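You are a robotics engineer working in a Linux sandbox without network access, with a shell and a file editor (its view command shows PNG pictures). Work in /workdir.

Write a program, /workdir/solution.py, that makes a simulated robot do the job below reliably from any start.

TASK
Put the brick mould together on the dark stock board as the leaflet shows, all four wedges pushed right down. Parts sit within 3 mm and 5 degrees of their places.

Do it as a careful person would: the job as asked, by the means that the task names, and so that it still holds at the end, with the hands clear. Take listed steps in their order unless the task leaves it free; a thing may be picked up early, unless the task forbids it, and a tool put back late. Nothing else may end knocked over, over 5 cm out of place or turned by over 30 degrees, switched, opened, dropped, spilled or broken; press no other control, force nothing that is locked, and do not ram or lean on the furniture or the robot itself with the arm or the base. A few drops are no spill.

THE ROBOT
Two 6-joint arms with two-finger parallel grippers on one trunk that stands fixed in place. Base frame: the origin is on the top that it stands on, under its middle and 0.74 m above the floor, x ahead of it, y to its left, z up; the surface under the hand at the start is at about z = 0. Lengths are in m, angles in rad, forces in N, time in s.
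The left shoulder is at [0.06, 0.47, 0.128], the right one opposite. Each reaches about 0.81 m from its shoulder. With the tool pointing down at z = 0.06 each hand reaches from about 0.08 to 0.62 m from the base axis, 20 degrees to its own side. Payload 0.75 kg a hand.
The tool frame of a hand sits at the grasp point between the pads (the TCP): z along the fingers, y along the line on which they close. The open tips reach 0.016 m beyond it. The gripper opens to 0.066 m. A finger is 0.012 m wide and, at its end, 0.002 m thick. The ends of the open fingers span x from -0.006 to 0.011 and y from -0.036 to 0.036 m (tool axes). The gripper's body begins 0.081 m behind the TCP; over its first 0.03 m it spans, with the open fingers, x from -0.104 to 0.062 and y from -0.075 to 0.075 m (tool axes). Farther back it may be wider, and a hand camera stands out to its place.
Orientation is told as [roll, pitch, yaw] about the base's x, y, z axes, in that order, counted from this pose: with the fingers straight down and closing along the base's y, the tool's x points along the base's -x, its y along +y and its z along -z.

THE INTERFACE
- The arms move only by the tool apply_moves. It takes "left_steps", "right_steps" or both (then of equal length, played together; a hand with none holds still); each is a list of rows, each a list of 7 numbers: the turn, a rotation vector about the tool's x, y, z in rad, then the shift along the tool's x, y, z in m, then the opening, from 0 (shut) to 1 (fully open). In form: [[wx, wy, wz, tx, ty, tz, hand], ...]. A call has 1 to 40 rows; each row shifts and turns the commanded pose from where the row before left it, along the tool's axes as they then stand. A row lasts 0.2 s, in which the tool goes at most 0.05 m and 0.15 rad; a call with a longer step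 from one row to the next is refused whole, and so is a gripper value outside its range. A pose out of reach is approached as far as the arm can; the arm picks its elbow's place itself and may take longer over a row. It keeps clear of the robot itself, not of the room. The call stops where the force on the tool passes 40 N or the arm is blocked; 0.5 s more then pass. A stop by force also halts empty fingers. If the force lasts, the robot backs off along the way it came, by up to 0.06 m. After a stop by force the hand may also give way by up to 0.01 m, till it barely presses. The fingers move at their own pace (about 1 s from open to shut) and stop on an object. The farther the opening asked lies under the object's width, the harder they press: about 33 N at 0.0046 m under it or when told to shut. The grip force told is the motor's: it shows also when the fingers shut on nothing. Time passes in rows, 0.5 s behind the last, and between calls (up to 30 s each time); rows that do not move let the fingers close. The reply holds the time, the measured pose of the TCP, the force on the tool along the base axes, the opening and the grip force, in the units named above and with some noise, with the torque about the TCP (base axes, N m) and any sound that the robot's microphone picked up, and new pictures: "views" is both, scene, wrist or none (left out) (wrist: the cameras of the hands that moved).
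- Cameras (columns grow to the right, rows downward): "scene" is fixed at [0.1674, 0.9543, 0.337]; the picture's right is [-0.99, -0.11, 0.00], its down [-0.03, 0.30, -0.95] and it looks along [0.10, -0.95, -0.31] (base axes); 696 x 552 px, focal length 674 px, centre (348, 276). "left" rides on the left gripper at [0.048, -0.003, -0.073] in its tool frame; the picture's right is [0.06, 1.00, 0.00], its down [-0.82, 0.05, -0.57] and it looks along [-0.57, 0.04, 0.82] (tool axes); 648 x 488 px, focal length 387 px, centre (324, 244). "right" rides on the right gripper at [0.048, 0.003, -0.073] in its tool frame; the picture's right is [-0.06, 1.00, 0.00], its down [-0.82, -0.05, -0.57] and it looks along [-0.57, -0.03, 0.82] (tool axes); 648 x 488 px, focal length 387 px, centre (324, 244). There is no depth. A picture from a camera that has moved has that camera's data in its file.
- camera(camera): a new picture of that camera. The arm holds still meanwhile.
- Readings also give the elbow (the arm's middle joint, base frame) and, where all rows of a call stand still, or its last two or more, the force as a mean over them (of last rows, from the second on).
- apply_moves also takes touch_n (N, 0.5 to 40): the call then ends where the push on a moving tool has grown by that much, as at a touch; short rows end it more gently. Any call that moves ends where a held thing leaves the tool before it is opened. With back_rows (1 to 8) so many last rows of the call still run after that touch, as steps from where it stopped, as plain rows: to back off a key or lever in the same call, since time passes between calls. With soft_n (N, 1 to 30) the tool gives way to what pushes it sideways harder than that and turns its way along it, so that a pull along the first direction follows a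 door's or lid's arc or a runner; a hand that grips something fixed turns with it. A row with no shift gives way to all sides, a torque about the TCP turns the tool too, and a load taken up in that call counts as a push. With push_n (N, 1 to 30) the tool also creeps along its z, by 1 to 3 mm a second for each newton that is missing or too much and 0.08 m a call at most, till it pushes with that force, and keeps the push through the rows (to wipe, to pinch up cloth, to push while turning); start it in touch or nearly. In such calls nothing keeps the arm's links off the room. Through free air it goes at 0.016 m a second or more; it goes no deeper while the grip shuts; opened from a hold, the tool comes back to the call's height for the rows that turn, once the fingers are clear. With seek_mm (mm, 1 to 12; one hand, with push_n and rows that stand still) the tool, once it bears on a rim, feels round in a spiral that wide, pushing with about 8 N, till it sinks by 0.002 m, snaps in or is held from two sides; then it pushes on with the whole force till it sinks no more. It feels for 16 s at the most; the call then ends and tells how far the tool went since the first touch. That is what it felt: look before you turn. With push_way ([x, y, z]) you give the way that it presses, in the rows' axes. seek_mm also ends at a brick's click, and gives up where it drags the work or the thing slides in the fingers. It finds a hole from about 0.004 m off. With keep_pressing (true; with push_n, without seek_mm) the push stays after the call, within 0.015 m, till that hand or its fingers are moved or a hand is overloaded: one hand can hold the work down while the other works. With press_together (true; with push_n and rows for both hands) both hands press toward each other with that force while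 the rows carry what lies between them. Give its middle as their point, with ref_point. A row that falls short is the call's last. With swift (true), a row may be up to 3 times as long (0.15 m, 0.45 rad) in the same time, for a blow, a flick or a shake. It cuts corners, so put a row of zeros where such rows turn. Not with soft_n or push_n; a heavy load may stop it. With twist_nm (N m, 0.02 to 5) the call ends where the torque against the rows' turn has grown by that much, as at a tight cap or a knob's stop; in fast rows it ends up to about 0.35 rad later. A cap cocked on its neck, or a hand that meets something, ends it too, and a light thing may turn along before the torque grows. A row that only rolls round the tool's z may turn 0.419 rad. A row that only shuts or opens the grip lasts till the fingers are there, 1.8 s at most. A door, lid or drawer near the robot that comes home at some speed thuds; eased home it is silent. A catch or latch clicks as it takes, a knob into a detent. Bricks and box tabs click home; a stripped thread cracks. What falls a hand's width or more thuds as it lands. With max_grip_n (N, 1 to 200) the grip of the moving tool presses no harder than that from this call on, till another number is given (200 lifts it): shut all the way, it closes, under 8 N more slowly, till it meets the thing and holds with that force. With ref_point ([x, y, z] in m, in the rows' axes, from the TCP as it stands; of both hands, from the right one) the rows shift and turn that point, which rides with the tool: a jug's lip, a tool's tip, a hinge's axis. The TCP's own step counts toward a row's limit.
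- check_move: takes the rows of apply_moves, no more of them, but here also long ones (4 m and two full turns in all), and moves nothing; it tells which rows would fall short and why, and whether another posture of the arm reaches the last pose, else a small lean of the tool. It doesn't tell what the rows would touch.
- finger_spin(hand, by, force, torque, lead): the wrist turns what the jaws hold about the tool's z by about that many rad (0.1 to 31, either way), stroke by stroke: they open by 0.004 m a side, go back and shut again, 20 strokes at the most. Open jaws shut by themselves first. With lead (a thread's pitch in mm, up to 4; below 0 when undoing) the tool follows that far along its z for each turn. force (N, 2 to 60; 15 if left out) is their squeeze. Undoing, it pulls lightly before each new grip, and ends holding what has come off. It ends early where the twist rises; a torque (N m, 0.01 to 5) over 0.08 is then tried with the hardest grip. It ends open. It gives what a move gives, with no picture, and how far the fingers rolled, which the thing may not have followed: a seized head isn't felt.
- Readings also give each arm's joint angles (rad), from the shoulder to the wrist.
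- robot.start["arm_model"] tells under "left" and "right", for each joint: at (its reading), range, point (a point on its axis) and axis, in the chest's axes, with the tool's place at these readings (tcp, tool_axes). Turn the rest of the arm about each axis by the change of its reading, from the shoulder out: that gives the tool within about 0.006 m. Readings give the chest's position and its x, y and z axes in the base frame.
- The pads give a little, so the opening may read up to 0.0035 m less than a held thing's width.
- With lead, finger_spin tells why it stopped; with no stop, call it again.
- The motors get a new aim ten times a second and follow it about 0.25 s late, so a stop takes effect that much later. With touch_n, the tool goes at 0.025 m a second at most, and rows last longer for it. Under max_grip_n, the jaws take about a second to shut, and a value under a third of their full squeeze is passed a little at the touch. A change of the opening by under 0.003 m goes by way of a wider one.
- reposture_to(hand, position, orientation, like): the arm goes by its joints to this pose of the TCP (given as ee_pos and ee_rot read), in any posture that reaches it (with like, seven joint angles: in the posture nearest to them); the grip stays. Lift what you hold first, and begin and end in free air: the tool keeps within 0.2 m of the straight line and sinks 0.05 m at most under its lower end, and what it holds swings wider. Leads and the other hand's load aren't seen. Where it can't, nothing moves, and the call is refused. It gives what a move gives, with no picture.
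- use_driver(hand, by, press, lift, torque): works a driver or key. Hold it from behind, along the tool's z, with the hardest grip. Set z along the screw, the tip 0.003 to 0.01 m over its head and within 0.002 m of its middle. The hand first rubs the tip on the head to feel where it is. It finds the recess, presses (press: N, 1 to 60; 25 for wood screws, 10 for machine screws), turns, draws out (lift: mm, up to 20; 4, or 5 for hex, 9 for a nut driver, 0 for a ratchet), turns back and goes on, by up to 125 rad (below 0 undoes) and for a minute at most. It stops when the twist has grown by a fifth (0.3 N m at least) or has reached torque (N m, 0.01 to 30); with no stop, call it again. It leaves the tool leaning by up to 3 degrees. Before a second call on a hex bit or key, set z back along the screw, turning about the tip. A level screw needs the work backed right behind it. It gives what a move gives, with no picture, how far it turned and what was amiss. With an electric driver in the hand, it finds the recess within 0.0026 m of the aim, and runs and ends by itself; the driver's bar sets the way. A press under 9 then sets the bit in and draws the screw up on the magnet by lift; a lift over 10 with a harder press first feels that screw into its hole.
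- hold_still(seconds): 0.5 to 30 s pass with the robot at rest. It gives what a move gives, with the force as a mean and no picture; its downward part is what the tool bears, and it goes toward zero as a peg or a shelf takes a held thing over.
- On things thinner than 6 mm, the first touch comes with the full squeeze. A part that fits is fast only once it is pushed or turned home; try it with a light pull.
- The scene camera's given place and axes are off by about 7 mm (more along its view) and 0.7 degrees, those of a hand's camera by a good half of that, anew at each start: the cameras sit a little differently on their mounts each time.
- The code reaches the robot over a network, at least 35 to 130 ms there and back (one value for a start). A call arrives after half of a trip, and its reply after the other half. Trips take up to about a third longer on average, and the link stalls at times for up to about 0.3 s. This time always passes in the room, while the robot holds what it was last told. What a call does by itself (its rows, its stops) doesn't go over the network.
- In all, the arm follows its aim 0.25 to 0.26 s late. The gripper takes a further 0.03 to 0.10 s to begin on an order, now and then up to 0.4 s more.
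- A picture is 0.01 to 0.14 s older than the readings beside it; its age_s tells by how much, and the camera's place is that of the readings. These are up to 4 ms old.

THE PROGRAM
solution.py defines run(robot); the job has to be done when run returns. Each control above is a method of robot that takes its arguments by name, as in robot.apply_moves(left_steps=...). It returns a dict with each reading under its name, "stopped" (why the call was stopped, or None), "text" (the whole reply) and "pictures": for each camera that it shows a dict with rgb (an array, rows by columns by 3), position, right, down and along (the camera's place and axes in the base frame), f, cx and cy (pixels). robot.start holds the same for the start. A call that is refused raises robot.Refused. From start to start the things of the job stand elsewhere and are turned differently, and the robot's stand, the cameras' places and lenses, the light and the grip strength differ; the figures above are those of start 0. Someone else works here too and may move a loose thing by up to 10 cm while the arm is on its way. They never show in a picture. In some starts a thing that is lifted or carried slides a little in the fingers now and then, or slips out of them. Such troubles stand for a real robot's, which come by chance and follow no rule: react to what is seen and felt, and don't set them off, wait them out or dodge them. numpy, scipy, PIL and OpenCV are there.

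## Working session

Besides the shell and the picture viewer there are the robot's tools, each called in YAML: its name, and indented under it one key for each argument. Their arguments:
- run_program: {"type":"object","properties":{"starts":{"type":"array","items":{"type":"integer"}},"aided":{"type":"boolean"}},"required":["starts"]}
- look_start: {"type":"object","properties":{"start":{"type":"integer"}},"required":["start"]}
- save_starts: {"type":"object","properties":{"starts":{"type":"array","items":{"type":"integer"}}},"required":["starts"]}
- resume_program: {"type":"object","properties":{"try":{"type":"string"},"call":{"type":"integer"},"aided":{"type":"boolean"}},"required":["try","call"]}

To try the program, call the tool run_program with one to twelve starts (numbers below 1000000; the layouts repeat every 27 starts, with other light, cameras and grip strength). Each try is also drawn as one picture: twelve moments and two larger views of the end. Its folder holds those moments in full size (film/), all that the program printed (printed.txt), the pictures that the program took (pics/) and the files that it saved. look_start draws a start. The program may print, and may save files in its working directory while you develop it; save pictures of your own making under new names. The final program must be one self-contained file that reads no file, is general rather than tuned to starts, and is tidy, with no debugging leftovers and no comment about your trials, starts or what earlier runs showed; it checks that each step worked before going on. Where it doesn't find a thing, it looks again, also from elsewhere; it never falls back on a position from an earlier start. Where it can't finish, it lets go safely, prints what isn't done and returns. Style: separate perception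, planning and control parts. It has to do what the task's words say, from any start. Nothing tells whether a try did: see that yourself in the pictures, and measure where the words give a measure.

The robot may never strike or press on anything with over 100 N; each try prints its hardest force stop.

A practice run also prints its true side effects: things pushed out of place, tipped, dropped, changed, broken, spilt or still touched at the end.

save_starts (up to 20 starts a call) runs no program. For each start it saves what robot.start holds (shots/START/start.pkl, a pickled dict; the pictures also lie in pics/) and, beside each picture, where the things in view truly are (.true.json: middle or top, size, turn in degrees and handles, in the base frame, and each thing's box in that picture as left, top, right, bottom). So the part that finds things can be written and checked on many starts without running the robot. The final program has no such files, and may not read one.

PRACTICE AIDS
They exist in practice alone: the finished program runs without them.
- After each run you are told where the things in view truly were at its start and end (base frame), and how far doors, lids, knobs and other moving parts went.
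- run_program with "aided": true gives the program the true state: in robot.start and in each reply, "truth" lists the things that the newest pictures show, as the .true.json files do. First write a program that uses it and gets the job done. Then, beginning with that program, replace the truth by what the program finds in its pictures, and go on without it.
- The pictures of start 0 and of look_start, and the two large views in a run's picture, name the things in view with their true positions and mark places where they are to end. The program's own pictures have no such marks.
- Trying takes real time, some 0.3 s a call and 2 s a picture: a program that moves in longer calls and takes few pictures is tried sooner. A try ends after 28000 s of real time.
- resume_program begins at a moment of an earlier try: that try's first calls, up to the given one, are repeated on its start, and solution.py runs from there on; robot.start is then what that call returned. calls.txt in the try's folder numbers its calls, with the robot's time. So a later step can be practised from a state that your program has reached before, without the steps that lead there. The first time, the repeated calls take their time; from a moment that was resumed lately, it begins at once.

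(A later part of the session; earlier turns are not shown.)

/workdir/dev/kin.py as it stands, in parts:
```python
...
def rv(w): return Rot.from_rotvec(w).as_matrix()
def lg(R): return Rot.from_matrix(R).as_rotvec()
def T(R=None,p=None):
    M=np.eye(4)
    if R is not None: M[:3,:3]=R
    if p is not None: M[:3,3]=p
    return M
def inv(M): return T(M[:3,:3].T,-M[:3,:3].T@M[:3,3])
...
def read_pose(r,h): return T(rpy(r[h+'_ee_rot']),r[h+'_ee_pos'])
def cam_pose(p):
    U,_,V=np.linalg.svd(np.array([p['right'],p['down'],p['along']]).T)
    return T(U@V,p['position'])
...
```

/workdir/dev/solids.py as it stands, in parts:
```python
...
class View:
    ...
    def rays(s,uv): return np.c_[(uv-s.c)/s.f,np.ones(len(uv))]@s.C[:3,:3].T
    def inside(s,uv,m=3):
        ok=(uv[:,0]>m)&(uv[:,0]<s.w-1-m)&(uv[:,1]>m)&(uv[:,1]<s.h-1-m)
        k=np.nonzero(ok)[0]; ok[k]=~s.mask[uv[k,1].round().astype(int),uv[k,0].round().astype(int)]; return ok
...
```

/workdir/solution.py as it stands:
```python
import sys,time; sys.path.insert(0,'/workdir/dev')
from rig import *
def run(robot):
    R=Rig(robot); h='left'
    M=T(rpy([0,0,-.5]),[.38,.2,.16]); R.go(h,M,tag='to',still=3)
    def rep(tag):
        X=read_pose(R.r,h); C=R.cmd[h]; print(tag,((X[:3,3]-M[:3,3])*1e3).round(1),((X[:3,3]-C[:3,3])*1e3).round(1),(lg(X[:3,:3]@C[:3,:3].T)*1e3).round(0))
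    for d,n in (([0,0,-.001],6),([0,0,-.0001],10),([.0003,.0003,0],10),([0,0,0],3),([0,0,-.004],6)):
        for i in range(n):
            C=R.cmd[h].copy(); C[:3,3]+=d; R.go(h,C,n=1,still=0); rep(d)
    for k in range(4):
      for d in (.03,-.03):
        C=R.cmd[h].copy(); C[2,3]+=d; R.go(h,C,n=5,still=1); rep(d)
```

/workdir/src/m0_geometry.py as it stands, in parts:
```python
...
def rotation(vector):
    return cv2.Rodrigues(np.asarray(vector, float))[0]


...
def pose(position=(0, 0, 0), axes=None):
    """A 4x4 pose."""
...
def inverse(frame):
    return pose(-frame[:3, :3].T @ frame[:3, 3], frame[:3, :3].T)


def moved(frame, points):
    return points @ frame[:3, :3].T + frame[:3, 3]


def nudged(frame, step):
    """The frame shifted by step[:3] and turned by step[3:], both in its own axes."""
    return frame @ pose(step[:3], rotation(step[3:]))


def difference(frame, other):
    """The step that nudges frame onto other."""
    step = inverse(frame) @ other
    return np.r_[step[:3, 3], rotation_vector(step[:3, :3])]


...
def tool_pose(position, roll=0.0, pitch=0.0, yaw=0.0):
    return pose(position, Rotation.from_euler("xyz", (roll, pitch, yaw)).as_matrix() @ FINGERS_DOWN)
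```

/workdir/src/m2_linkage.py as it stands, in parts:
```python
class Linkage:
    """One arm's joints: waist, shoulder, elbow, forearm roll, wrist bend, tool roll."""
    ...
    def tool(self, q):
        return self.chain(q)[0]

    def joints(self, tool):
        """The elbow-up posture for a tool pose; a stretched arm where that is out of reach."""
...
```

View /workdir/out/a.png

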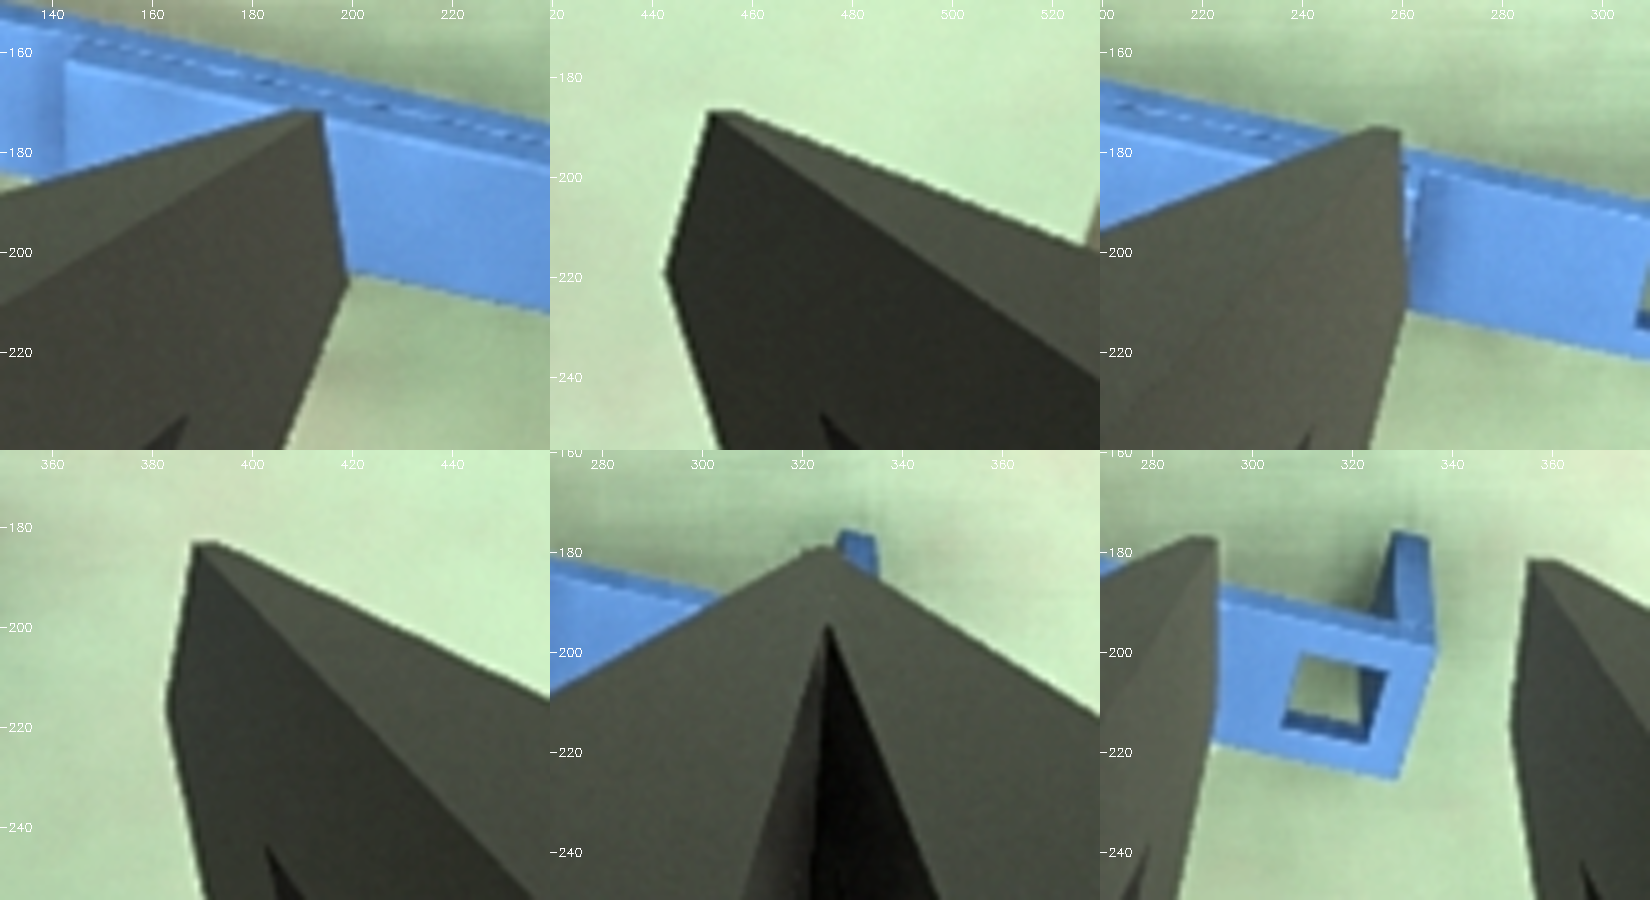

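```bash
cd /workdir && export OMP_NUM_THREADS=1 OPENBLAS_NUM_THREADS=1 && cat > tools/fingerfit.py <<'EOF'
import sys,pickle,cv2,numpy as np
sys.path.insert(0,'dev')
from kin import *
from scipy.optimize import least_squares
log=pickle.load(open('runs/007_start4/log.pkl','rb'))
V=[]
def nominal(r,h): return inv(read_pose(r,h))@cam_pose(r['pictures'][h])
for i in range(52,64):
    h='left' if i<58 else 'right'; r=log[i][2]
    if r[h+'_finger_gap']<.005: continue
    V.append(dict(p=r['pictures'][h],h=h,gap=r[h+'_finger_gap'],m=0 if i<58 else 1,N=nominal(r,h)))
    print(i,r[h+'_finger_gap'])
nm=2
for s in range(27):
    r=pickle.load(open(f'shots/{s}/start.pkl','rb'))
    for h in ('left','right'):
        if s==4: continue
        V.append(dict(p=r['pictures'][h],h=h,gap=r[h+'_finger_gap'],m=nm,N=nominal(r,h))); nm+=1
for h in ('left','right'):
    A=np.array([np.r_[v['N'][:3,3]*1e3,lg(v['N'][:3,:3]),v['p']['f']] for v in V if v['h']==h]); print(h,A.mean(0).round(4),A.std(0).round(4))
pickle.dump(V,open('out/fing.pkl','wb'))
EOF
python3 tools/fingerfit.py
```

```text
52 0.0661
53 0.05
54 0.0329
55 0.016
57 0.0661
58 0.0661
59 0.05
60 0.0329
61 0.0169
63 0.0661
left [ 47.5287  -2.9456 -73.8465  -0.4902  -0.4615   1.4594 386.9   ] [0.8749 0.7608 0.4952 0.001  0.0013 0.001  0.    ]
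right [ 47.8176   2.8352 -72.2072  -0.4689  -0.4979   1.5745 386.9   ] [0.3782 0.3177 0.3112 0.0012 0.0013 0.0011 0.    ]
```

```bash
cd /workdir && export OMP_NUM_THREADS=1 OPENBLAS_NUM_THREADS=1 && cat > tools/fingerfit2.py <<'EOF'
import sys,pickle,cv2,numpy as np
sys.path.insert(0,'dev')
from kin import *
from scipy.optimize import least_squares
import scipy.sparse as sp
V=pickle.load(open('out/fing.pkl','rb'))
N={}
for h in ('left','right'):
    A=np.array([lg(v['N'][:3,:3]) for v in V if v['h']==h]).mean(0)
    N[h]=T(rv(A),[.048,-.003 if h=='left' else .003,-.073]); print(h,N[h].round(4))
nm=max(v['m'] for v in V)+1
def proj(C,P,f=386.9):
    X=(P-C[:3,3])@C[:3,:3]; return X[:,:2]/X[:,2:]*f+[323.5,243.5]
def ray(C,uv): return C[:3,:3]@np.r_[(np.array(uv)-[323.5,243.5])/386.9,1]
C=N['left']
def onplane(uv,ax,val):
    d=ray(C,uv); return C[:3,3]+d*(val-C[ax,3])/d[ax]
for n,uv in dict(P1=(199,206),P3=(193.5,171.5),P2=(188,171),P1b=(442.5,219),P3b=(451.5,186.5)).items(): print(n,onplane(uv,2,.016)*1e3)
print(onplane((97,468),1,-.037)*1e3,onplane((0,225),1,-.05)*1e3)
# P1 P3 P2 Q1 Q2  (mm; y outward from gap/2)
g0=np.array([-6,-.5,16, 6,-.5,16, 6,1,16, -15,3,-40, 12,17,-15.])
def lines(g):
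    P1,P3,P2,Q1,Q2=g.reshape(5,3)*1e-3
    return [(P1,Q1,np.linspace(.04,.98,30)),(P3,P1,np.linspace(.15,.85,8)),(Q2,P2,np.linspace(.25,.96,20)),(P2,P3,np.array([.4,.6]))]
def samples(g,gap):
    P=[];D=[]
    for s in (-1,1):
        for a,b,t in lines(g):
            a=(a+[0,gap/2,0])*[1,s,1]; b=(b+[0,gap/2,0])*[1,s,1]
            P.append(a+t[:,None]*(b-a)); D.append(np.tile((b-a)*s,(len(t),1)))
    return np.vstack(P),np.vstack(D)
def cam(v,x): return N[v['h']]@T(rv(x[3:6]*1e-3),x[:3]*1e-3)
def measure(v,g,x,reach):
    C=cam(v,x); P,D=samples(g,v['gap']); uv=proj(C,P); d=proj(C,P+D*.01)-uv; d/=np.linalg.norm(d,axis=1)[:,None]
    n=np.c_[-d[:,1],d[:,0]]
    s=np.arange(-reach-3,reach+3.1,.5); G=uv[:,None]+s[None,:,None]*n[:,None]
    im=v['p']['rgb'].astype(np.float32).mean(2)
    pr=sum(cv2.remap(im,(G+a*d[:,None]).astype(np.float32),None,cv2.INTER_LINEAR,borderMode=cv2.BORDER_REPLICATE) for a in (-1,0,1))/3
    gr=(np.roll(pr,-2,1)-np.roll(pr,2,1))*SIGN
    inner=np.roll(pr,4*SIGN,1)
    sc=gr*(inner<85); sc[:,:5]=0; sc[:,-5:]=0
    j=sc.argmax(1).clip(1,len(s)-2); r=np.arange(len(j)); a,b,c=gr[r,j-1],gr[r,j],gr[r,j+1]
    off=s[j]+.5*np.clip(.5*(a-c)/np.minimum(a-2*b+c,-1e-6),-.5,.5)
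    ok=(sc[r,j]>20)&(uv[:,0]>4)&(uv[:,0]<643)&(uv[:,1]<483)
    return uv+off[:,None]*n,n,ok
SIGN=int(sys.argv[1])
g=g0.copy(); X=np.zeros((nm,7))
for reach in (40,30,20,12,8,4,3,2):
    M=[measure(v,g,X[v['m']],reach) for v in V]
    def res(p):
        g=p[:15]; X=p[15:].reshape(-1,7); out=[]
        for v,(t,n,ok) in zip(V,M):
            P,D=samples(g,v['gap']); C=cam(v,X[v['m']]); f=386.9*(1+X[v['m'],6]*1e-3); uv=proj(C,P,f); d=proj(C,P+D*.01,f)-uv; d/=np.linalg.norm(d,axis=1)[:,None]
            e=((uv-t)*np.c_[-d[:,1],d[:,0]]).sum(1)*ok; c=max(.5,reach/4); out.append(e/np.sqrt(1+(e/c)**2)/max(1,reach/4))
        w=np.full(15,1/20.); w[[11,14]]=100
        return np.r_[np.concatenate(out),(X/[3,3,3,8,8,8,3]).ravel(),(g-g0)*w]
    ns=len(M[0][2]); S=sp.lil_matrix((ns*len(V)+nm*7+15,15+nm*7))
    for i,v in enumerate(V): S[i*ns:(i+1)*ns,:15]=1; S[i*ns:(i+1)*ns,15+7*v['m']:22+7*v['m']]=1
    for k in range(nm*7): S[ns*len(V)+k,15+k]=1
    for k in range(15): S[ns*len(V)+nm*7+k,k]=1
    p=np.r_[g,X.ravel()]
    from scipy.optimize._numdiff import approx_derivative,group_columns
    grp=group_columns(S)
    for it in range(5):
        r=res(p); J=approx_derivative(res,p,method='2-point',abs_step=1e-4,sparsity=(S,grp)); p=p-np.linalg.solve((J.T@J).toarray(),J.T@r)*.7
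    g=p[:15]; X=p[15:].reshape(-1,7)
    ok=np.concatenate([m[2] for m in M]); print(reach,ok.mean().round(2),np.median(np.abs(res(p)[:len(ok)][ok])).round(3),g.round(2))
print(X[:2].round(1)); print(X.mean(0).round(2),X.std(0).round(2))
ims=[]
for v in V[:3]+V[5:8]:
    im=v['p']['rgb'][:,:,::-1].copy()
    for u in proj(cam(v,X[v['m']]),samples(g,v['gap'])[0]): cv2.circle(im,tuple(u.round().astype(int)),1,(0,0,255),-1)
    ims.append(im)
cv2.imwrite('out/a.png',np.vstack([np.hstack(ims[:3]),np.hstack(ims[3:])]))
pickle.dump((g,X,N),open('out/fing2.pkl','wb'))
EOF
python3 tools/fingerfit2.py 1
```

```text
left [[ 6.000e-02 -8.167e-01 -5.740e-01  4.800e-02]
 [ 9.982e-01  4.900e-02  3.460e-02 -3.000e-03]
 [-1.000e-04 -5.750e-01  8.182e-01 -7.300e-02]
 [ 0.000e+00  0.000e+00  0.000e+00  1.000e+00]]
right [[-5.980e-02 -8.167e-01 -5.739e-01  4.800e-02]
 [ 9.982e-01 -4.890e-02 -3.450e-02  3.000e-03]
 [ 1.000e-04 -5.750e-01  8.182e-01 -7.300e-02]
 [ 0.000e+00  0.000e+00  0.000e+00  1.000e+00]]
P1 [ -4.35690108 -32.67399103  16.        ]
P3 [  5.46809257 -32.81485911  16.        ]
P2 [  5.52178527 -34.16089006  16.        ]
P1b [-4.4712046  32.25484572 16.        ]
P3b [ 5.2361341  32.25198663 16.        ]
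[-22.62575982 -37.         -41.39866173] [ 13.72975444 -50.         -23.46085726]
40 0.88 0.075 [ -2.85   0.14  13.45   7.7   -0.81  17.97   6.32   1.83  19.62 -21.64
   5.27 -40.    13.92  16.38 -15.  ]
30 0.88 0.057 [ -1.93  -0.13  15.94   8.47  -0.24  15.98   7.12   2.32  17.31 -22.01
   5.48 -40.    14.29  15.66 -15.  ]
20 0.88 0.048 [ -1.93  -0.08  16.34   7.61  -0.06  16.28   7.04   1.85  18.43 -22.26
   5.61 -40.    14.33  15.44 -15.  ]
12 0.87 0.042 [-2.000e+00 -2.000e-02  1.646e+01  7.790e+00  6.000e-02  1.656e+01
  7.340e+00  1.670e+00  1.810e+01 -2.240e+01  5.680e+00 -4.000e+01
  1.430e+01  1.547e+01 -1.500e+01]
8 0.85 0.046 [-2.000e+00 -1.000e-02  1.646e+01  7.770e+00  9.000e-02  1.664e+01
  7.540e+00  1.680e+00  1.762e+01 -2.248e+01  5.720e+00 -4.000e+01
  1.428e+01  1.548e+01 -1.500e+01]
4 0.83 0.068 [-1.980e+00 -2.000e-02  1.641e+01  7.750e+00  1.200e-01  1.670e+01
  7.670e+00  1.660e+00  1.728e+01 -2.256e+01  5.760e+00 -4.000e+01
  1.426e+01  1.552e+01 -1.500e+01]
3 0.82 0.067 [-1.990e+00 -2.000e-02  1.641e+01  7.740e+00  1.200e-01  1.671e+01
  7.650e+00  1.700e+00  1.731e+01 -2.255e+01  5.760e+00 -4.000e+01
  1.426e+01  1.552e+01 -1.500e+01]
2 0.82 0.065 [-2.000e+00 -2.000e-02  1.642e+01  7.740e+00  1.200e-01  1.671e+01
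  7.600e+00  1.730e+00  1.742e+01 -2.255e+01  5.760e+00 -4.000e+01
  1.424e+01  1.555e+01 -1.500e+01]
[[-0.4 -2.6 -3.1 -4.3  7.  -1.1  0.2]
 [ 3.6  5.3  4.3  2.4 -1.9 -0.6  0.2]]
[-0.74  0.01 -0.01 -0.09 -0.77 -0.75 -0.02] [2.55 2.26 4.77 3.37 3.74 3.83 0.46]
```

```bash
cd /workdir && export OMP_NUM_THREADS=1 OPENBLAS_NUM_THREADS=1 && cat > src/m1_solids.py <<'EOF'
TABLE, WOOD, GREY, RED, BLUE, YELLOW, VAGUE = range(7)


class Shape:
    """A body of convex solids, each given as (corners in millimetres, colour).

    A VAGUE solid hides and obstructs like any other, but its edges are not looked for.
    """

    def __init__(self, solids):
        self.colours = np.array([colour for _, colour in solids])
        self.corners = np.vstack([corners for corners, _ in solids]) * MM
        self.low, self.high = self.corners.min(0), self.corners.max(0)
        hulls = [self._hull(corners * MM) for corners, _ in solids]
        self.planes = np.tile([0.0, 0.0, 0.0, -1.0], (len(hulls), max(len(p) for p, _ in hulls), 1))
        samples = []
        for solid, (planes, edges) in enumerate(hulls):
            self.planes[solid, :len(planes)] = planes
            for first, last, faces in edges:
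                length = np.linalg.norm(last - first)
                if length > 2.5 * MM:
                    count = max(1, round(min(length / (2 * MM), 12 + length / (6 * MM))))
                    samples += [np.r_[first + (last - first) * (k + 0.5) / count,
                                      (last - first) / length, solid, faces] for k in range(count)]
        samples = np.array(samples)
        self.edge_points, self.edge_ways = samples[:, :3], samples[:, 3:6]
        self.edge_owners = samples[:, 6:].astype(int)
        self.outline = spread_out(np.vstack([self.corners, self.edge_points]), 12 * MM)

    @staticmethod
    def _hull(corners):
        planes = []
        for plane in ConvexHull(corners).equations:
            if not any(np.abs(plane - known).max() < 1e-6 for known in planes):
                planes.append(plane)
        planes = np.array(planes)
        on = np.abs(corners @ planes[:, :3].T + planes[:, 3]) < 1e-7
        edges = []
        for a, b in itertools.combinations(range(len(planes)), 2):
            shared = corners[on[:, a] & on[:, b]]
            if len(shared) >= 2:
                along = shared @ np.cross(planes[a, :3], planes[b, :3])
                edges.append((shared[along.argmin()], shared[along.argmax()], (a, b)))
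        return planes, edges

    def cast(self, origin, rays):
        """For each ray, how far along it the body is first met, on which solid and which face."""
        depth = np.full(len(rays), np.inf)
        solid, face = np.zeros((2, len(rays)), int)
        with np.errstate(all="ignore"):
            a, b = (self.low - origin) / rays, (self.high - origin) / rays
            near = np.nonzero(np.maximum(np.minimum(a, b).max(1), 0) <= np.maximum(a, b).min(1))[0]
            if len(near):
                slope = np.tensordot(rays[near], self.planes[..., :3], (1, 2))
                reach = -(self.planes[..., :3] @ origin + self.planes[..., 3]) / slope
                entries = np.where(slope < 0, reach, -np.inf)
                entry = entries.max(2)
                entry[(entry > np.where(slope >= 0, reach, np.inf).min(2)) | (entry <= 0)] = np.inf
                first, rows = entry.argmin(1), np.arange(len(near))
                depth[near], solid[near] = entry[rows, first], first
                face[near] = entries[rows, first].argmax(1)
        return depth, solid, face

    def solid_distances(self, points):
        """A lower bound of each point's distance from each solid; negative inside."""
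        return (np.tensordot(points, self.planes[..., :3], (1, 2)) + self.planes[..., 3]).max(2)

    def distance(self, points, far=0.06):
        """The least distance of the points from the body, at most far."""
        near = points[np.maximum(self.low - points, points - self.high).max(1) < far]
        return min(far, self.solid_distances(near).min()) if len(near) else far


def spread_out(points, spacing):
    """A subset of the points, earlier ones first, no two of them closer than the spacing."""
    kept = []
    while len(points):
        kept.append(points[0])
        points = points[np.linalg.norm(points - points[0], axis=1) > spacing]
    return np.array(kept)


def loft(*levels):
    """The corners of rectangles (z, x, y); x and y are each a range or a half width."""
    def ends(extent):
        return extent if isinstance(extent, tuple) else (-extent, extent)
    return np.array([(a, b, z) for z, x, y in levels for a in ends(x) for b in ends(y)], float)


def box(x, y, z):
    return loft((z[0], x, y), (z[1], x, y))


def prism(sides, centre, *rings):
    angles = np.arange(sides) * 2 * np.pi / sides
    return np.array([(centre[0] + radius * np.cos(a), centre[1] + radius * np.sin(a), z)
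                     for z, radius in rings for a in angles])


def mirrored(corners, colour, xs=(1, -1), ys=(1,)):
    return [(corners * [x, y, 1], colour) for x in xs for y in ys]


def board_solids():
    cleat = loft((19.8, (73.3, 84), (60, 120)), (27.5, (73.3, 84), (60, 120)),
                 (30.5, (75.5, 84), (60, 120)))
    stop = loft((19.8, (51.5, 75.5), (176, 186)), (27.5, (51.5, 75.5), (176, 186)),
                (30.5, (51.5, 75.5), (178.1, 186)))
    return [(box(99.4, 189.4, (0, 19.8)), WOOD),
            (loft((19.8, 54, 114), (29.5, 54, 114), (31.5, 52.8, 112.8)), GREY),
            *mirrored(cleat, WOOD, ys=(1, -1)), *mirrored(stop, WOOD, ys=(1, -1)),
            *mirrored(prism(6, (90.2, 30), (19.8, 5.75), (24.5, 5.75)), GREY, ys=(1, -1)),
            *mirrored(prism(6, (0, 50), (31.5, 4), (42, 2.5)), VAGUE, xs=(1,), ys=(1, -1))]


def side_solids():
    """The grooves are in the face towards +y."""
    solids = [*mirrored(box((146, 175), 9, (0, 77)), WOOD),
              *mirrored(box((171.2, 175), 9, (77, 82)), WOOD)]
    for z, flare, colour in (((0, 80.5), 0, WOOD), ((80.5, 82), 1.15, GREY)):
        solids += [(box(146, (-9, 3.05), z), colour),
                   (loft((z[0], 114.6, (3.05, 9)), (z[1], 114.6 - flare, (3.05, 9))), colour),
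                   *mirrored(loft((z[0], (131.6, 146), (3.05, 9)),
                                  (z[1], (131.6 + flare, 146), (3.05, 9))), colour)]
    return solids


def yoke_solids():
    plate = (31.1, 36.4)
    return [(box(73.5, 11.5, plate), BLUE), (box(40, 11.5, (36.4, 43)), BLUE),
            *mirrored(box((73.5, 85.6), (6.3, 11.5), plate), BLUE, ys=(1, -1)),
            *mirrored(box((85.6, 91.5), 11.5, plate), BLUE),
            *mirrored(box((86, 91.5), 11.5, (0, 31.1)), BLUE)]


SHAPES = {
    "board": Shape(board_solids()),
    "frog": Shape([(loft((0, 80, 26), (11, 80, 26), (20, 70, 16)), RED),
                   *mirrored(box((40.8, 59.2), 9.2, (19, 20.05)), YELLOW)]),
    "side": Shape(side_solids()),
    "end": Shape([(loft((0, 58, 6.5), (2, 60, 8), (80.65, 60, 8)), WOOD),
                  (box(60, 8, (80.65, 82)), GREY)]),
    "yoke": Shape(yoke_solids()),
    "wedge": Shape([(loft((42.2, 10, 10), (60, 10, 10), (62, 8.2, 8.2)), YELLOW),
                    (loft((0, 2.8, 2.8), (25, 5.6, 5.6), (42.2, 5.85, 5.85)), WOOD)]),
    "holder": Shape([(box(49.5, 22, (0, 48)), WOOD)]),
}
EOF
cat > tools/build.py <<'EOF'
import glob,sys
src='\n\n'.join(open(f).read().rstrip('\n')+'\n' for f in sorted(glob.glob('/workdir/src/m*.py')))
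open('/workdir/dev/sol.py','w').write(src)
if 'final' in sys.argv: open('/workdir/solution.py','w').write(src)
print(src.count('\n'),'lines')
EOF
python3 tools/build.py && python3 - <<'EOF'
import sys,time; sys.path.insert(0,'/workdir/dev')
t=time.time()
from sol import *
print(time.time()-t)
for k,s in SHAPES.items(): print(k,s.planes.shape,len(s.edge_points),len(s.outline))
import json
for S in range(27):
    for c in ('scene','left','right'):
        d=json.load(open(f'/workdir/shots/{S}/pics/000_{c}.true.json'))
        l=[t for t in d['things'] if 'leaf' in t['name']]
        if l: print(S,{k:v for k,v in l[0].items() if k in('centre','size','yaw','tilt','foot_top_z')}); break
import pickle
g,X,N=pickle.load(open('/workdir/out/fing2.pkl','rb'))
C=N['left']@pose(X[0,:3]*1e-3,rotation(X[0,3:6]*1e-3))
for uv in ((290,292),(100,273),(375,297),(560,293),(152,276),(30,330)):
    print(uv,moved(C,np.r_[(np.array(uv)-[323.5,243.5])/386.9,1]*.0456)*1e3)
EOF
```

```text
284 lines
2.3157198429107666
board (16, 10, 4) 2310 323
frog (3, 10, 4) 542 64
side (12, 6, 4) 2024 160
end (2, 10, 4) 502 56
yoke (10, 6, 4) 948 46
wedge (2, 10, 4) 304 14
holder (1, 6, 4) 268 48
0 {'centre': [0.703, 0.0, 0.133], 'size': [0.42, 0.193, 0.265], 'yaw': -91.0, 'tilt': 0, 'foot_top_z': [0.0, 0.265]}
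1 {'centre': [0.622, 0.012, 0.133], 'size': [0.42, 0.193, 0.265], 'yaw': -86.0, 'tilt': 0, 'foot_top_z': [0.0, 0.265]}
2 {'centre': [0.651, -0.069, 0.133], 'size': [0.42, 0.193, 0.265], 'yaw': -90.0, 'tilt': 0, 'foot_top_z': [0.0, 0.265]}
3 {'centre': [0.706, 0.182, 0.133], 'size': [0.42, 0.193, 0.265], 'yaw': -89.0, 'tilt': 0, 'foot_top_z': [0.0, 0.265]}
4 {'centre': [0.688, 0.099, 0.133], 'size': [0.42, 0.193, 0.265], 'yaw': -91.0, 'tilt': 0, 'foot_top_z': [0.0, 0.265]}
5 {'centre': [0.613, -0.039, 0.133], 'size': [0.42, 0.193, 0.265], 'yaw': -93.0, 'tilt': 0, 'foot_top_z': [0.0, 0.265]}
6 {'centre': [0.671, -0.08, 0.133], 'size': [0.42, 0.193, 0.265], 'yaw': -93.0, 'tilt': 0, 'foot_top_z': [0.0, 0.265]}
7 {'centre': [0.679, -0.229, 0.133], 'size': [0.42, 0.193, 0.265], 'yaw': -95.0, 'tilt': 0, 'foot_top_z': [0.0, 0.265]}
8 {'centre': [0.694, 0.002, 0.133], 'size': [0.42, 0.193, 0.265], 'yaw': -92.0, 'tilt': 0, 'foot_top_z': [0.0, 0.265]}
9 {'centre': [0.641, -0.026, 0.133], 'size': [0.42, 0.193, 0.265], 'yaw': -92.0, 'tilt': 0, 'foot_top_z': [0.0, 0.265]}
10 {'centre': [0.672, 0.083, 0.133], 'size': [0.42, 0.193, 0.265], 'yaw': -93.0, 'tilt': 0, 'foot_top_z': [0.0, 0.265]}
11 {'centre': [0.692, 0.17, 0.133], 'size': [0.42, 0.193, 0.265], 'yaw': -92.0, 'tilt': 0, 'foot_top_z': [0.0, 0.265]}
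12 {'centre': [0.699, 0.015, 0.133], 'size': [0.42, 0.193, 0.265], 'yaw': -93.0, 'tilt': 0, 'foot_top_z': [0.0, 0.265]}
13 {'centre': [0.707, -0.019, 0.133], 'size': [0.42, 0.193, 0.265], 'yaw': -89.0, 'tilt': 0, 'foot_top_z': [0.0, 0.265]}
14 {'centre': [0.666, -0.03, 0.133], 'size': [0.42, 0.193, 0.265], 'yaw': -90.0, 'tilt': 0, 'foot_top_z': [0.0, 0.265]}
15 {'centre': [0.655, -0.097, 0.133], 'size': [0.42, 0.193, 0.265], 'yaw': -93.0, 'tilt': 0, 'foot_top_z': [0.0, 0.265]}
17 {'centre': [0.694, -0.119, 0.133], 'size': [0.42, 0.193, 0.265], 'yaw': -90.0, 'tilt': 0, 'foot_top_z': [0.0, 0.265]}
18 {'centre': [0.683, 0.004, 0.133], 'size': [0.42, 0.193, 0.265], 'yaw': -93.0, 'tilt': 0, 'foot_top_z': [0.0, 0.265]}
19 {'centre': [0.709, 0.07, 0.133], 'size': [0.42, 0.193, 0.265], 'yaw': -90.0, 'tilt': 0, 'foot_top_z': [0.0, 0.265]}
20 {'centre': [0.643, 0.016, 0.133], 'size': [0.42, 0.193, 0.265], 'yaw': -87.0, 'tilt': 0, 'foot_top_z': [0.0, 0.265]}
21 {'centre': [0.678, -0.174, 0.133], 'size': [0.42, 0.193, 0.265], 'yaw': -86.0, 'tilt': 0, 'foot_top_z': [0.0, 0.265]}
22 {'centre': [0.654, 0.103, 0.133], 'size': [0.42, 0.193, 0.265], 'yaw': -100.0, 'tilt': 0, 'foot_top_z': [0.0, 0.265]}
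23 {'centre': [0.69, 0.08, 0.133], 'size': [0.42, 0.193, 0.265], 'yaw': -90.0, 'tilt': 0, 'foot_top_z': [0.0, 0.265]}
24 {'centre': [0.686, 0.07, 0.133], 'size': [0.42, 0.193, 0.265], 'yaw': -86.0, 'tilt': 0, 'foot_top_z': [0.0, 0.265]}
25 {'centre': [0.707, -0.106, 0.133], 'size': [0.42, 0.193, 0.265], 'yaw': -89.0, 'tilt': 0, 'foot_top_z': [0.0, 0.265]}
26 {'centre': [0.684, -0.023, 0.133], 'size': [0.42, 0.193, 0.265], 'yaw': -87.0, 'tilt': 0, 'foot_top_z': [0.0, 0.265]}
(290, 292) [ 20.60086517  -5.37374121 -40.12364599]
(100, 273) [ 20.96999785 -27.83148847 -38.71241213]
(375, 297) [ 20.77156824   4.65252924 -40.51634593]
(560, 293) [ 22.57112983  26.38674863 -40.35631794]
(152, 276) [ 21.08007236 -21.69811657 -38.94864131]
(30, 330) [ 14.96489471 -35.72840826 -42.55621468]
```

```bash
cd /workdir && export OMP_NUM_THREADS=1 OPENBLAS_NUM_THREADS=1 && cat > tools/cover.py <<'EOF'
import sys,time,pickle; sys.path.insert(0,'/workdir/dev')
from sol import *
st=pickle.load(open('shots/0/start.pkl','rb'))
L=Linkage(st['arm_model']['left'],np.array([0,0,.128]))
g,X,N=pickle.load(open('/workdir/out/fing2.pkl','rb')); Mt=N['left']
A=np.array([(-2,0,16.4),(7.74,.12,16.7),(7.6,1.73,17.4),(18.3,24.1,-35),(-33.5,8.8,-70),(0,45,-60)])*1e-3
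mask=np.zeros((488,648),np.uint8)
def proj(C,P):
    X=(P-C[:3,3])@C[:3,:3]; return X[:,:2]/np.maximum(X[:,2:],1e-3)*386.9+[323.5,243.5],X[:,2]
for s in (1,-1): cv2.fillConvexPoly(mask,cv2.convexHull(proj(Mt,(A+[0,.033,0])*[1,s,1])[0].astype(np.int32)),1)
mask[445:]=1; mask=cv2.dilate(mask,np.ones((31,31),np.uint8),borderValue=1)
xs,ys=np.meshgrid(np.arange(-.01,.66,.03),np.arange(-.675,.68,.03),indexing='ij')
P=np.c_[xs.ravel(),ys.ravel(),np.full(xs.size,.03)]
ok=(np.hypot(P[:,0]-.06,np.abs(P[:,1])-.47)>.13)&(np.hypot(P[:,0],P[:,1])>.08)
wt=ok*np.where((P[:,0]>.08)&(P[:,0]<.62)&(np.abs(P[:,1])<.56),1,.5)
def info(T):
    C=T@Mt; uv,z=proj(C,P); u=uv.round().astype(int)
    v=(z>.05)&(u[:,0]>=0)&(u[:,0]<648)&(u[:,1]>=0)&(u[:,1]<488); v[v]=mask[u[v,1],u[v,0]]==0
    d=P-C[:3,3]; r=np.linalg.norm(d,axis=1); d/=r[:,None]
    w=v*np.clip((-d[:,2]-.4)/.3,0,1)*np.minimum(1,(.45/r)**2)
    I=np.concatenate([w[:,None],w[:,None]*d[:,:2]/-d[:,2:],(w*((d[:,:2]/d[:,2:])**2).sum(1))[:,None]],1).reshape(*xs.shape,4)
    return I
def mirror(I): return I[:,::-1]*[1,1,-1,1]
board=(np.abs(xs-.36)<.08)&(np.abs(ys)<.22)
def score(I):
    own=I[...,0]; I=I+mirror(I); n=I[...,0]; var=I[...,3]-(I[...,1]**2+I[...,2]**2)/(n+1e-6)
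    s=(1-np.exp(-n/1.3))*.5+.5*(1-np.exp(-var/.25))
    return -((1-s.ravel())**2*wt).sum()/wt.sum()+.1*(1-np.exp(-own[board]/2)).mean(),n
rng=np.random.default_rng(0); cand=[]
while len(cand)<5000:
    q=rng.uniform([-1.6,-.7,.4,0,1,-2.8],[1.2,1,2.2,0,2.05,2.8]); T=L.tool(q); p=T[:3,3]
    if .22<p[2]<.36 and p[1]>.13 and .1<p[0]<.55 and -T[2,2]>.7: cand.append((q,info(T)))
K=int(sys.argv[1]); sel=list(rng.integers(len(cand),size=K))
for it in range(4):
    for k in range(K):
        rest=sum(cand[j][1] for i,j in enumerate(sel) if i!=k)
        sel[k]=int(np.argmax([score(rest+c[1])[0]-.0004*c[0][5]**2 for c in cand]))
    print(score(sum(cand[j][1] for j in sel))[0])
Q=np.array([cand[j][0] for j in sel]); q0=L.joints(tool_pose((.35,.2,.25)))
best=min(itertools.permutations(range(K)),key=lambda o:np.abs(np.diff(np.vstack([q0,Q[list(o)]]),axis=0)*[2,2,1.5,1,1,1]).max(1).sum())
for j in best: print(Q[j].round(2).tolist(),L.tool(Q[j])[:3,3].round(2))
n=score(sum(cand[j][1] for j in sel))[1]
for row in (n*ok.reshape(n.shape))[::-1]: print(''.join(str(min(9,int(v+.5))) for v in row[::-1]))
EOF
python3 tools/cover.py 7
```

```text
0.02916820464667176
0.04015566282443724
0.04124674303722362
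0.040851901512471464
[-0.94, 0.38, 0.72, 0.0, 1.99, -2.13] [0.29 0.15 0.35]
[-0.86, 0.45, 0.86, 0.0, 1.89, 0.32] [0.33 0.16 0.28]
[-0.86, 0.29, 0.87, 0.0, 1.94, 0.56] [0.3  0.19 0.34]
[-0.73, 0.11, 1.17, 0.0, 1.6, 1.33] [0.34 0.22 0.32]
[0.15, -0.13, 1.33, 0.0, 1.92, 2.65] [0.3  0.51 0.34]
[0.42, 0.52, 0.72, 0.0, 1.73, 1.75] [0.49 0.66 0.3 ]
[1.04, 0.25, 1.0, 0.0, 1.96, 2.33] [0.24 0.77 0.32]
1111111111111110012111111112100111111111111111
1111111111111111122221111222211111111111111111
1111111122111112342332112332432111112211111111
1111111222211113343433333343433111122221111111
1111111222221123343433443343433211222221111111
1111112222222123344444554444433212222222111111
1111122222223333344554554554433333222222211111
1111111111133335455666666665545333311111111111
0112111112233334576666666666754333322111112110
0222212122333333676666666666763333332212122220
1222212333333332666666666666662333333332122221
1122223333333223666666666666663223333333222211
1111233333332223466666666666643222333333321111
1112333333333233354454444544533323333333332111
1122332222222333343354444533433332222222332211
1222222222222444343333223333434442222222222221
2222200000222344322332332332234432220000022222
2211000000022223312333333332133222200000001122
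2220000000022222312234334322132222200000000222
2220000000002222112222112222112222000000000222
2210000000002222111220000221112222000000000122
2110000000011111111100000011111111100000000112
1111000000011111111100000011111111100000001111
```

```bash
cd /workdir && export OMP_NUM_THREADS=1 OPENBLAS_NUM_THREADS=1 && python3 - <<'EOF'
import json,numpy as np
G=[[' ']*47 for _ in range(24)]
ch={'wedge holder':'h','wedge':'w','steel yoke':'y','mould end':'e','mould side':'s','frog block':'f'}
for S in range(27):
    for c in ('scene','left','right'):
        for t in json.load(open(f'/workdir/shots/{S}/pics/000_{c}.true.json'))['things']:
            if t['name'] in ch:
                x,y,_=t['centre']; G[int(round((x+.01)/.03))][int(round((y+.675)/.03))]=ch[t['name']]
for r in G[::-1]: print('|'+''.join(r[::-1])+'|')
EOF
sed -i 's/(.45\/r)\*\*2/(.55\/r)**2/; s/.22<p\[2\]<.36/.24<p[2]<.42/; s/-T\[2,2\]>.7/-T[2,2]>.55/; s/len(cand)<5000/len(cand)<9000/; s/\[-1.6,-.7,.4,0,1,-2.8\],\[1.2,1,2.2,0,2.05,2.8\]/[-1.6,-.9,.4,0,1,-2.8],[1.2,1,2.2,0,2.08,2.8]/' tools/cover.py; python3 tools/cover.py 9
```

```text
|                                               |
|              w w                              |
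|        w  w                 w ww              |
|       w  y   w             w    ww  w         |
|           w w ww               w  ww wyw      |
|         ww w ww   w     w   w    wwwww        |
|            w     w      f ww  w ww w          |
|         hh hwhhwh  w         h h hh h w       |
|            wwh               h    w   y       |
|        yyhw  sw s  s        ss h whw          |
|          ww wws s  s        ssssws w    w     |
|      w y  wssswss          ss es  wwww        |
|      yy wyyssww sw s      s       w  y     y  |
|        yyeee we             e esey e we y     |
|    y  y   eewe  e            se eyyy  y       |
|       yweyeyeee       f  f   e yyeyw e    y   |
|           ee y e e   fff     ee   e           |
|             yee   ff f  f f f e  y            |
|                    ff f  f fyey  e            |
|                  ff    f f f                  |
|                yy                             |
|                                               |
|                                               |
|                                               |
0.08038480303608132
0.08044356057028318
0.08044356057028318
0.08044356057028318
[-1.11, -0.01, 1.04, 0.0, 1.99, -0.12] [0.18 0.22 0.39]
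[-1.12, 0.16, 0.84, 0.0, 1.95, 0.27] [0.21 0.16 0.4 ]
[-0.97, 0.2, 0.9, 0.0, 1.92, 0.29] [0.26 0.18 0.37]
[-0.86, 0.21, 0.87, 0.0, 1.97, 0.56] [0.29 0.21 0.37]
[-0.96, -0.15, 1.1, 0.0, 2.03, 0.64] [0.19 0.28 0.41]
[-0.31, -0.21, 1.41, 0.0, 2.05, -0.64] [0.25 0.41 0.34]
[0.49, 0.45, 0.45, 0.0, 2.01, 2.06] [0.43 0.67 0.39]
[0.47, 0.01, 1.11, 0.0, 2.06, 2.46] [0.3  0.59 0.36]
[1.12, -0.55, 1.71, 0.0, 2.07, 0.5] [0.1  0.56 0.31]
2222222222211121122322222232211211122222222222
2222222222211122333332222333332211122222222222
2222222222222232445422332245442322222222222222
2222222223333435566622332266655343333222222222
2232223344434346566643333466656434344433222322
3332223344433336566655445566656333344433222333
3332233444433347776776776776777433344443322333
3333233444433446878997887998786443344443323333
3333233444333446889998888999886443334443323333
2333334443424456989999999999896544243444333332
2232223344424556889999999999886554244433222322
2224323334545667999999999999997665454333234222
2223323344445568999999999999998655444433233222
2224322444454447789999999999877444544442234222
3344333444443334689999999999864333444443334433
2244433443323224566777777776654223233443344422
2333300000222224355677777765534222220000033332
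2333000000022223325677887765233222200000003332
2320000000022112223469999643222112200000000232
2220000000001112223468888643222111000000000222
2220000000001112223470000743222111000000000222
2220000000011112233400000043322111100000000222
1211000000011112222300000032222111100000001121
```

```bash
cd /workdir && export OMP_NUM_THREADS=1 OPENBLAS_NUM_THREADS=1 && cat >> tools/cover.py <<'EOF'
EOF
sed -i 's/^wt=ok.*/wt=ok*np.where((P[:,0]>.08)\&(P[:,0]<.62)\&(np.abs(P[:,1])<.6),1,.2)/; s/+.1\*(1-np.exp(-own\[board\]\/2)).mean()/+.03*(1-np.exp(-own[board]\/1.5)).mean()/; s/np.exp(-n\/1.3)/np.exp(-n\/2)/; s/np.exp(-var\/.25)/np.exp(-var\/.6)/; s/.0004\*c/.0002*c/' tools/cover.py; python3 tools/cover.py 8
```

```text
0.003513239047335869
0.007889853939024156
0.009015492133460114
0.009582589298100262
[-0.8, 0.27, 0.62, 0.0, 2.05, -2.15] [0.31 0.21 0.42]
[-1.11, -0.01, 1.04, 0.0, 1.99, -0.12] [0.18 0.22 0.39]
[-1.12, 0.16, 0.84, 0.0, 1.95, 0.27] [0.21 0.16 0.4 ]
[-0.9, 0.51, 0.42, 0.0, 2.01, 1.23] [0.33 0.13 0.38]
[0.24, 0.3, 0.84, 0.0, 1.92, 1.62] [0.43 0.56 0.35]
[0.51, 0.22, 0.83, 0.0, 2.06, 2.39] [0.35 0.63 0.38]
[0.99, 0.31, 1.09, 0.0, 1.96, 1.48] [0.25 0.76 0.27]
[0.54, -0.81, 1.44, 0.0, 2.02, 2.63] [0.1  0.5  0.41]
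1122333122322232222221221222222322232213332211
1123333233222243333323223233333422223323333211
1123333443222343334333223334333432223443333211
1113333443322344344333443334434432233443333111
1124444433334444344334554334434444333344444211
2234444444334444344334554334434444334444444322
2234445444454444445355665535444444544445444322
2233455555555555544566776654455555555555543322
2233455554455555566667777666655555544555543322
2333555545545566666677777766666655455455553332
2333555544333456666777777776666543334455553332
2334444554433455554777777774555543344554444332
2334344554444355555667777665555534444554434332
3344344455444456666766666676666544445544434433
3344453344334444566777777776654444334433544433
3433234444434444555566776655554444344444323343
1333200000334444555565445655554444330000023331
1223000000044444535554444555354444400000003221
2220000000044333433434444343343334400000000222
2220000000003333333334444333333333000000000222
2220000000002222223230000323222222000000000222
1120000000011222232200000022322221100000000211
1111000000011122221200000021222211100000001111
```

```bash
cd /workdir && df -h . | tail -1; ls runs/005_start4/pics | head -8; head -5 runs/005_start4/calls.txt; cat runs/005_start4/pics/$(ls runs/005_start4/pics | grep json | sed -n 4p); du -sh runs/*; python3 - <<'EOF'
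import pickle,numpy as np
for s in range(0,27,3):
    r=pickle.load(open(f'/workdir/shots/{s}/start.pkl','rb'))
    print(s,r['left_ee_pos'],r['left_ee_rot'],r['right_ee_pos'],r['right_ee_rot'],r['chest position'],r['chest axes'][0])
EOF
```

```text
/dev/vda        252G  1.7G   80G   3% /
000_left.json
000_left.png
000_right.json
000_right.png
000_scene.json
000_scene.png
002_left.json
002_left.png
1 1.8 s apply_moves
2 3.2 s apply_moves
3 5.7 s apply_moves
4 8.1 s apply_moves
5 10.6 s apply_moves
{"position": [0.2641, 0.0817, 0.2995], "right": [-0.0609, 0.9982, -0.0022], "down": [0.8171, 0.0512, 0.5743], "along": [0.5733, 0.0332, -0.8187], "f": 386.9, "cx": 324.0, "cy": 244.0, "age_s": 0.038}1.3M	runs/002_start1
9.5M	runs/004_start4
48M	runs/005_start4
8.3M	runs/006_start4
67M	runs/007_start4
4.6M	runs/008_start4
0 [0.3514, 0.0469, 0.2253] [0.01, 0.007, 0.0] [0.3353, -0.2507, 0.2809] [-0.007, 0.007, 0.002] [0.0, -0.0001, 0.1281] [1.0, 0.0004, 0.0]
3 [0.3538, 0.2229, 0.2272] [0.007, 0.009, -0.001] [0.2757, -0.0903, 0.2773] [-0.01, 0.005, 0.002] [0.0002, 0.0001, 0.1281] [1.0, 0.0, 0.0]
6 [0.3285, 0.134, 0.2743] [0.008, 0.007, 0.0] [0.3109, -0.1694, 0.2526] [-0.007, 0.008, 0.003] [-0.0001, 0.0, 0.1281] [1.0, 0.0004, 0.0]
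9 [0.2888, 0.0257, 0.2251] [0.012, 0.007, -0.002] [0.3514, -0.2276, 0.2273] [-0.009, 0.009, 0.002] [-0.0002, -0.0001, 0.1282] [1.0, 0.0, 0.0]
12 [0.323, 0.1453, 0.2264] [0.009, 0.007, -0.002] [0.3274, -0.1357, 0.2258] [-0.009, 0.007, 0.0] [-0.0001, 0.0, 0.1278] [1.0, 0.0, 0.0]
15 [0.3318, 0.125, 0.2726] [0.009, 0.007, 0.002] [0.314, -0.1653, 0.2728] [-0.007, 0.005, 0.002] [-0.0001, 0.0003, 0.1281] [1.0, 0.0004, 0.0]
18 [0.29, 0.0107, 0.2252] [0.012, 0.005, 0.0] [0.3953, -0.313, 0.2274] [-0.006, 0.007, 0.004] [0.0, -0.0002, 0.1279] [1.0, 0.0004, 0.0]
21 [0.3958, 0.4699, 0.2047] [0.002, 0.009, 0.0] [0.3957, -0.4705, 0.2044] [0.002, 0.011, 0.0] [0.0001, 0.0001, 0.1279] [1.0, 0.0, 0.0]
24 [0.3299, 0.1296, 0.2257] [0.01, 0.007, 0.0] [0.3293, -0.1301, 0.2261] [-0.009, 0.005, 0.0] [-0.0, 0.0, 0.128] [1.0, 0.0, 0.0]
```

```bash
cd /workdir && export OMP_NUM_THREADS=1 OPENBLAS_NUM_THREADS=1 && cat > src/m3a_calibration.py <<'EOF'
# ======================================================================================
# Perception: calibration, pictures, fitting solids to edges, finding things
# ======================================================================================


class Calibration:
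    """Where a hand and its camera truly are in the posture that the motors report.

    The values are a shift and a turn of the arm's foot, an offset for each joint and a scale of the
    focal length. The slop is what the newest picture showed of the tool's pose beyond them.
    """

    SPREAD = np.r_[[4 * MM] * 3, [0.012] * 3, [0.03] * 6, 0.003]

    def __init__(self, linkage, mount):
        self.linkage, self.mount = linkage, mount
        self.values = np.zeros(len(self.SPREAD))
        self.information = np.diag(self.SPREAD ** -2)
        self.slop = np.zeros(6)
        self.colour_cast = np.zeros(2, np.float32)

    def _foot(self, values):
        shoulder = pose(self.linkage.shoulder)
        return nudged(shoulder, values[:6]) @ inverse(shoulder)

    def model(self, q, values):
        return self._foot(values) @ self.linkage.tool(q + values[6:12])

    def tool(self, q):
        return nudged(self.model(q, self.values), self.slop)

    def joints(self, tool):
        bare = inverse(self._foot(self.values)) @ tool @ inverse(nudged(np.eye(4), self.slop))
        return self.linkage.joints(bare) - self.values[6:12]
EOF
cat > src/m5_control.py <<'EOF'
# ======================================================================================
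# Control: following paths with soft joints, gripping, taking pictures
# ======================================================================================

FULL_GAP = 66 * MM


def read_tool(reply, hand):
    return tool_pose(reply[f"{hand}_ee_pos"], *reply[f"{hand}_ee_rot"])


def read_mount(reply, hand):
    """The camera's nominal pose on the gripper."""
    picture = reply["pictures"][hand]
    axes = np.array([picture["right"], picture["down"], picture["along"]]).T
    camera = pose(picture["position"], Rotation.from_matrix(axes).as_matrix())
    return inverse(read_tool(reply, hand)) @ camera


class Arm:
    """One arm's state, and the lead by which its commands make up for sag and friction."""

    def __init__(self, hand, start):
        self.hand = hand
        self.linkage = Linkage(start["arm_model"][hand], np.array(start["chest position"]))
        self.calibration = Calibration(self.linkage, read_mount(start, hand))
        self.aim = read_tool(start, hand)
        self.q = self.linkage.joints(self.aim)
        self.gap = self.opening = start[f"{hand}_finger_gap"]
        self.band = np.array([2.5, 18, 7, 2, 5, 3]) * 1e-3
        self.sag = np.zeros(6)
        self.way = np.zeros(6)

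    @property
    def tool(self):
        return self.calibration.tool(self.q)

    def rows(self, path):
        rows, last = [], self.q
        for q in path:
            moving = np.abs(q - last) > 3e-4
            self.way[moving] = np.sign(q - last)[moving]
            aim = self.linkage.tool(q + self.sag + self.band * self.way)
            step = difference(self.aim, aim)
            rows.append([*map(float, step[3:]), *map(float, step[:3]), min(1.0, self.opening / FULL_GAP)])
            self.aim, last = aim, q
        return rows

    def note(self, reply):
        self.q = self.linkage.joints(read_tool(reply, self.hand))
        self.gap = reply[f"{self.hand}_finger_gap"]
EOF
python3 tools/build.py
cat > dev/rec.py <<'EOF'
import pickle,time
class Recorder:
    def __init__(s,robot):
        s._r=robot; s.start=robot.start; s.Refused=robot.Refused; s._f=open('log.pkl','wb'); s._put(('start',{},robot.start))
    def _put(s,x): pickle.dump(x,s._f); s._f.flush()
    def note(s,tag,x): s._put(('note',tag,x))
    def __getattr__(s,n):
        def call(**k):
            r=getattr(s._r,n)(**k); s._put((n,k,r)); return r
        return call
def load(path):
    out=[]
    with open(path if path.endswith('.pkl') else path+'/log.pkl','rb') as f:
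        while True:
            try: out.append(pickle.load(f))
            except (EOFError,pickle.UnpicklingError): return out
EOF
cat > solution.py <<'EOF'
import sys; sys.path.insert(0,'/workdir/dev')
from sol import *
from rec import Recorder
SURVEY=np.array([[-0.7,0.27,0.62,0,2.05,-2.15],[-1.11,-0.01,1.04,0,1.99,-0.12],[-1.05,0.2,0.95,0,1.95,0.4],[-0.8,0.51,0.45,0,2.01,1.23],[0.24,0.3,0.84,0,1.92,1.62],[0.51,0.22,0.83,0,2.06,2.39],[0.54,-0.7,1.4,0,2.02,2.63],[0.99,0.31,1.09,0,1.96,1.48]])
def run(robot):
    robot=Recorder(robot); arms=[Arm(h,robot.start) for h in HANDS]
    def count(arm,q):
        P=[arm.linkage.tool(arm.q+(q-arm.q)*s) for s in np.linspace(0,1,9)]
        d=np.array([difference(a,b) for a,b in zip(P,P[1:])])
        return int(np.ceil(8*max(np.linalg.norm(d[:,:3],axis=1).max()/.03,np.linalg.norm(d[:,3:],axis=1).max()/.1)))
    def go(goals,tag):
        n=max(1,*[count(a,q) for a,q in goals.items()])
        rows={a:a.rows([a.q+(q-a.q)*min(1,(k+1)/n) for k in range(n+1)]) for a,q in goals.items()}
        old={a:a.q for a in goals}
        for k in range(0,n+1,40): r=robot.apply_moves(**{a.hand+'_steps':x[k:k+40] for a,x in rows.items()})
        if r['stopped']: print(r['stopped'])
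        for a in goals:
            a.note(r); lag=a.linkage.joints(a.aim)-a.q
            robot.note(tag,dict(hand=a.hand,old=old[a],goal=goals[a],q=a.q,lag=lag,way=a.way.copy()))
            m=np.abs(a.q-old[a])>1e-3
            a.sag[m]=(lag-a.band*a.way)[m]
    for q in SURVEY:
        go({arms[0]:q,arms[1]:q*[-1,1,1,-1,1,-1]},'survey')
        for a in arms: robot.camera(camera=a.hand)
    if SERVO:
        rng=np.random.default_rng(1)
        for p,yaw in (((.25,.35),-1),((.5,.35),0),((.4,.17),-1.5),((.2,.2),.5),((.45,.5),1)):
            for z in (.2,.17,.16):
                G={a:a.linkage.joints(tool_pose((p[0]+rng.normal()*.002,s*p[1]+rng.normal()*.002,z),yaw=s*yaw)) for a,s in zip(arms,(1,-1))}
                for it in range(3):
                    go(G,'servo')
                    print(z,it,*[(difference(a.linkage.tool(G[a]),a.linkage.tool(a.q))*1e3).round(1) for a in arms])
SERVO=True
EOF
```

```text
373 lines
```

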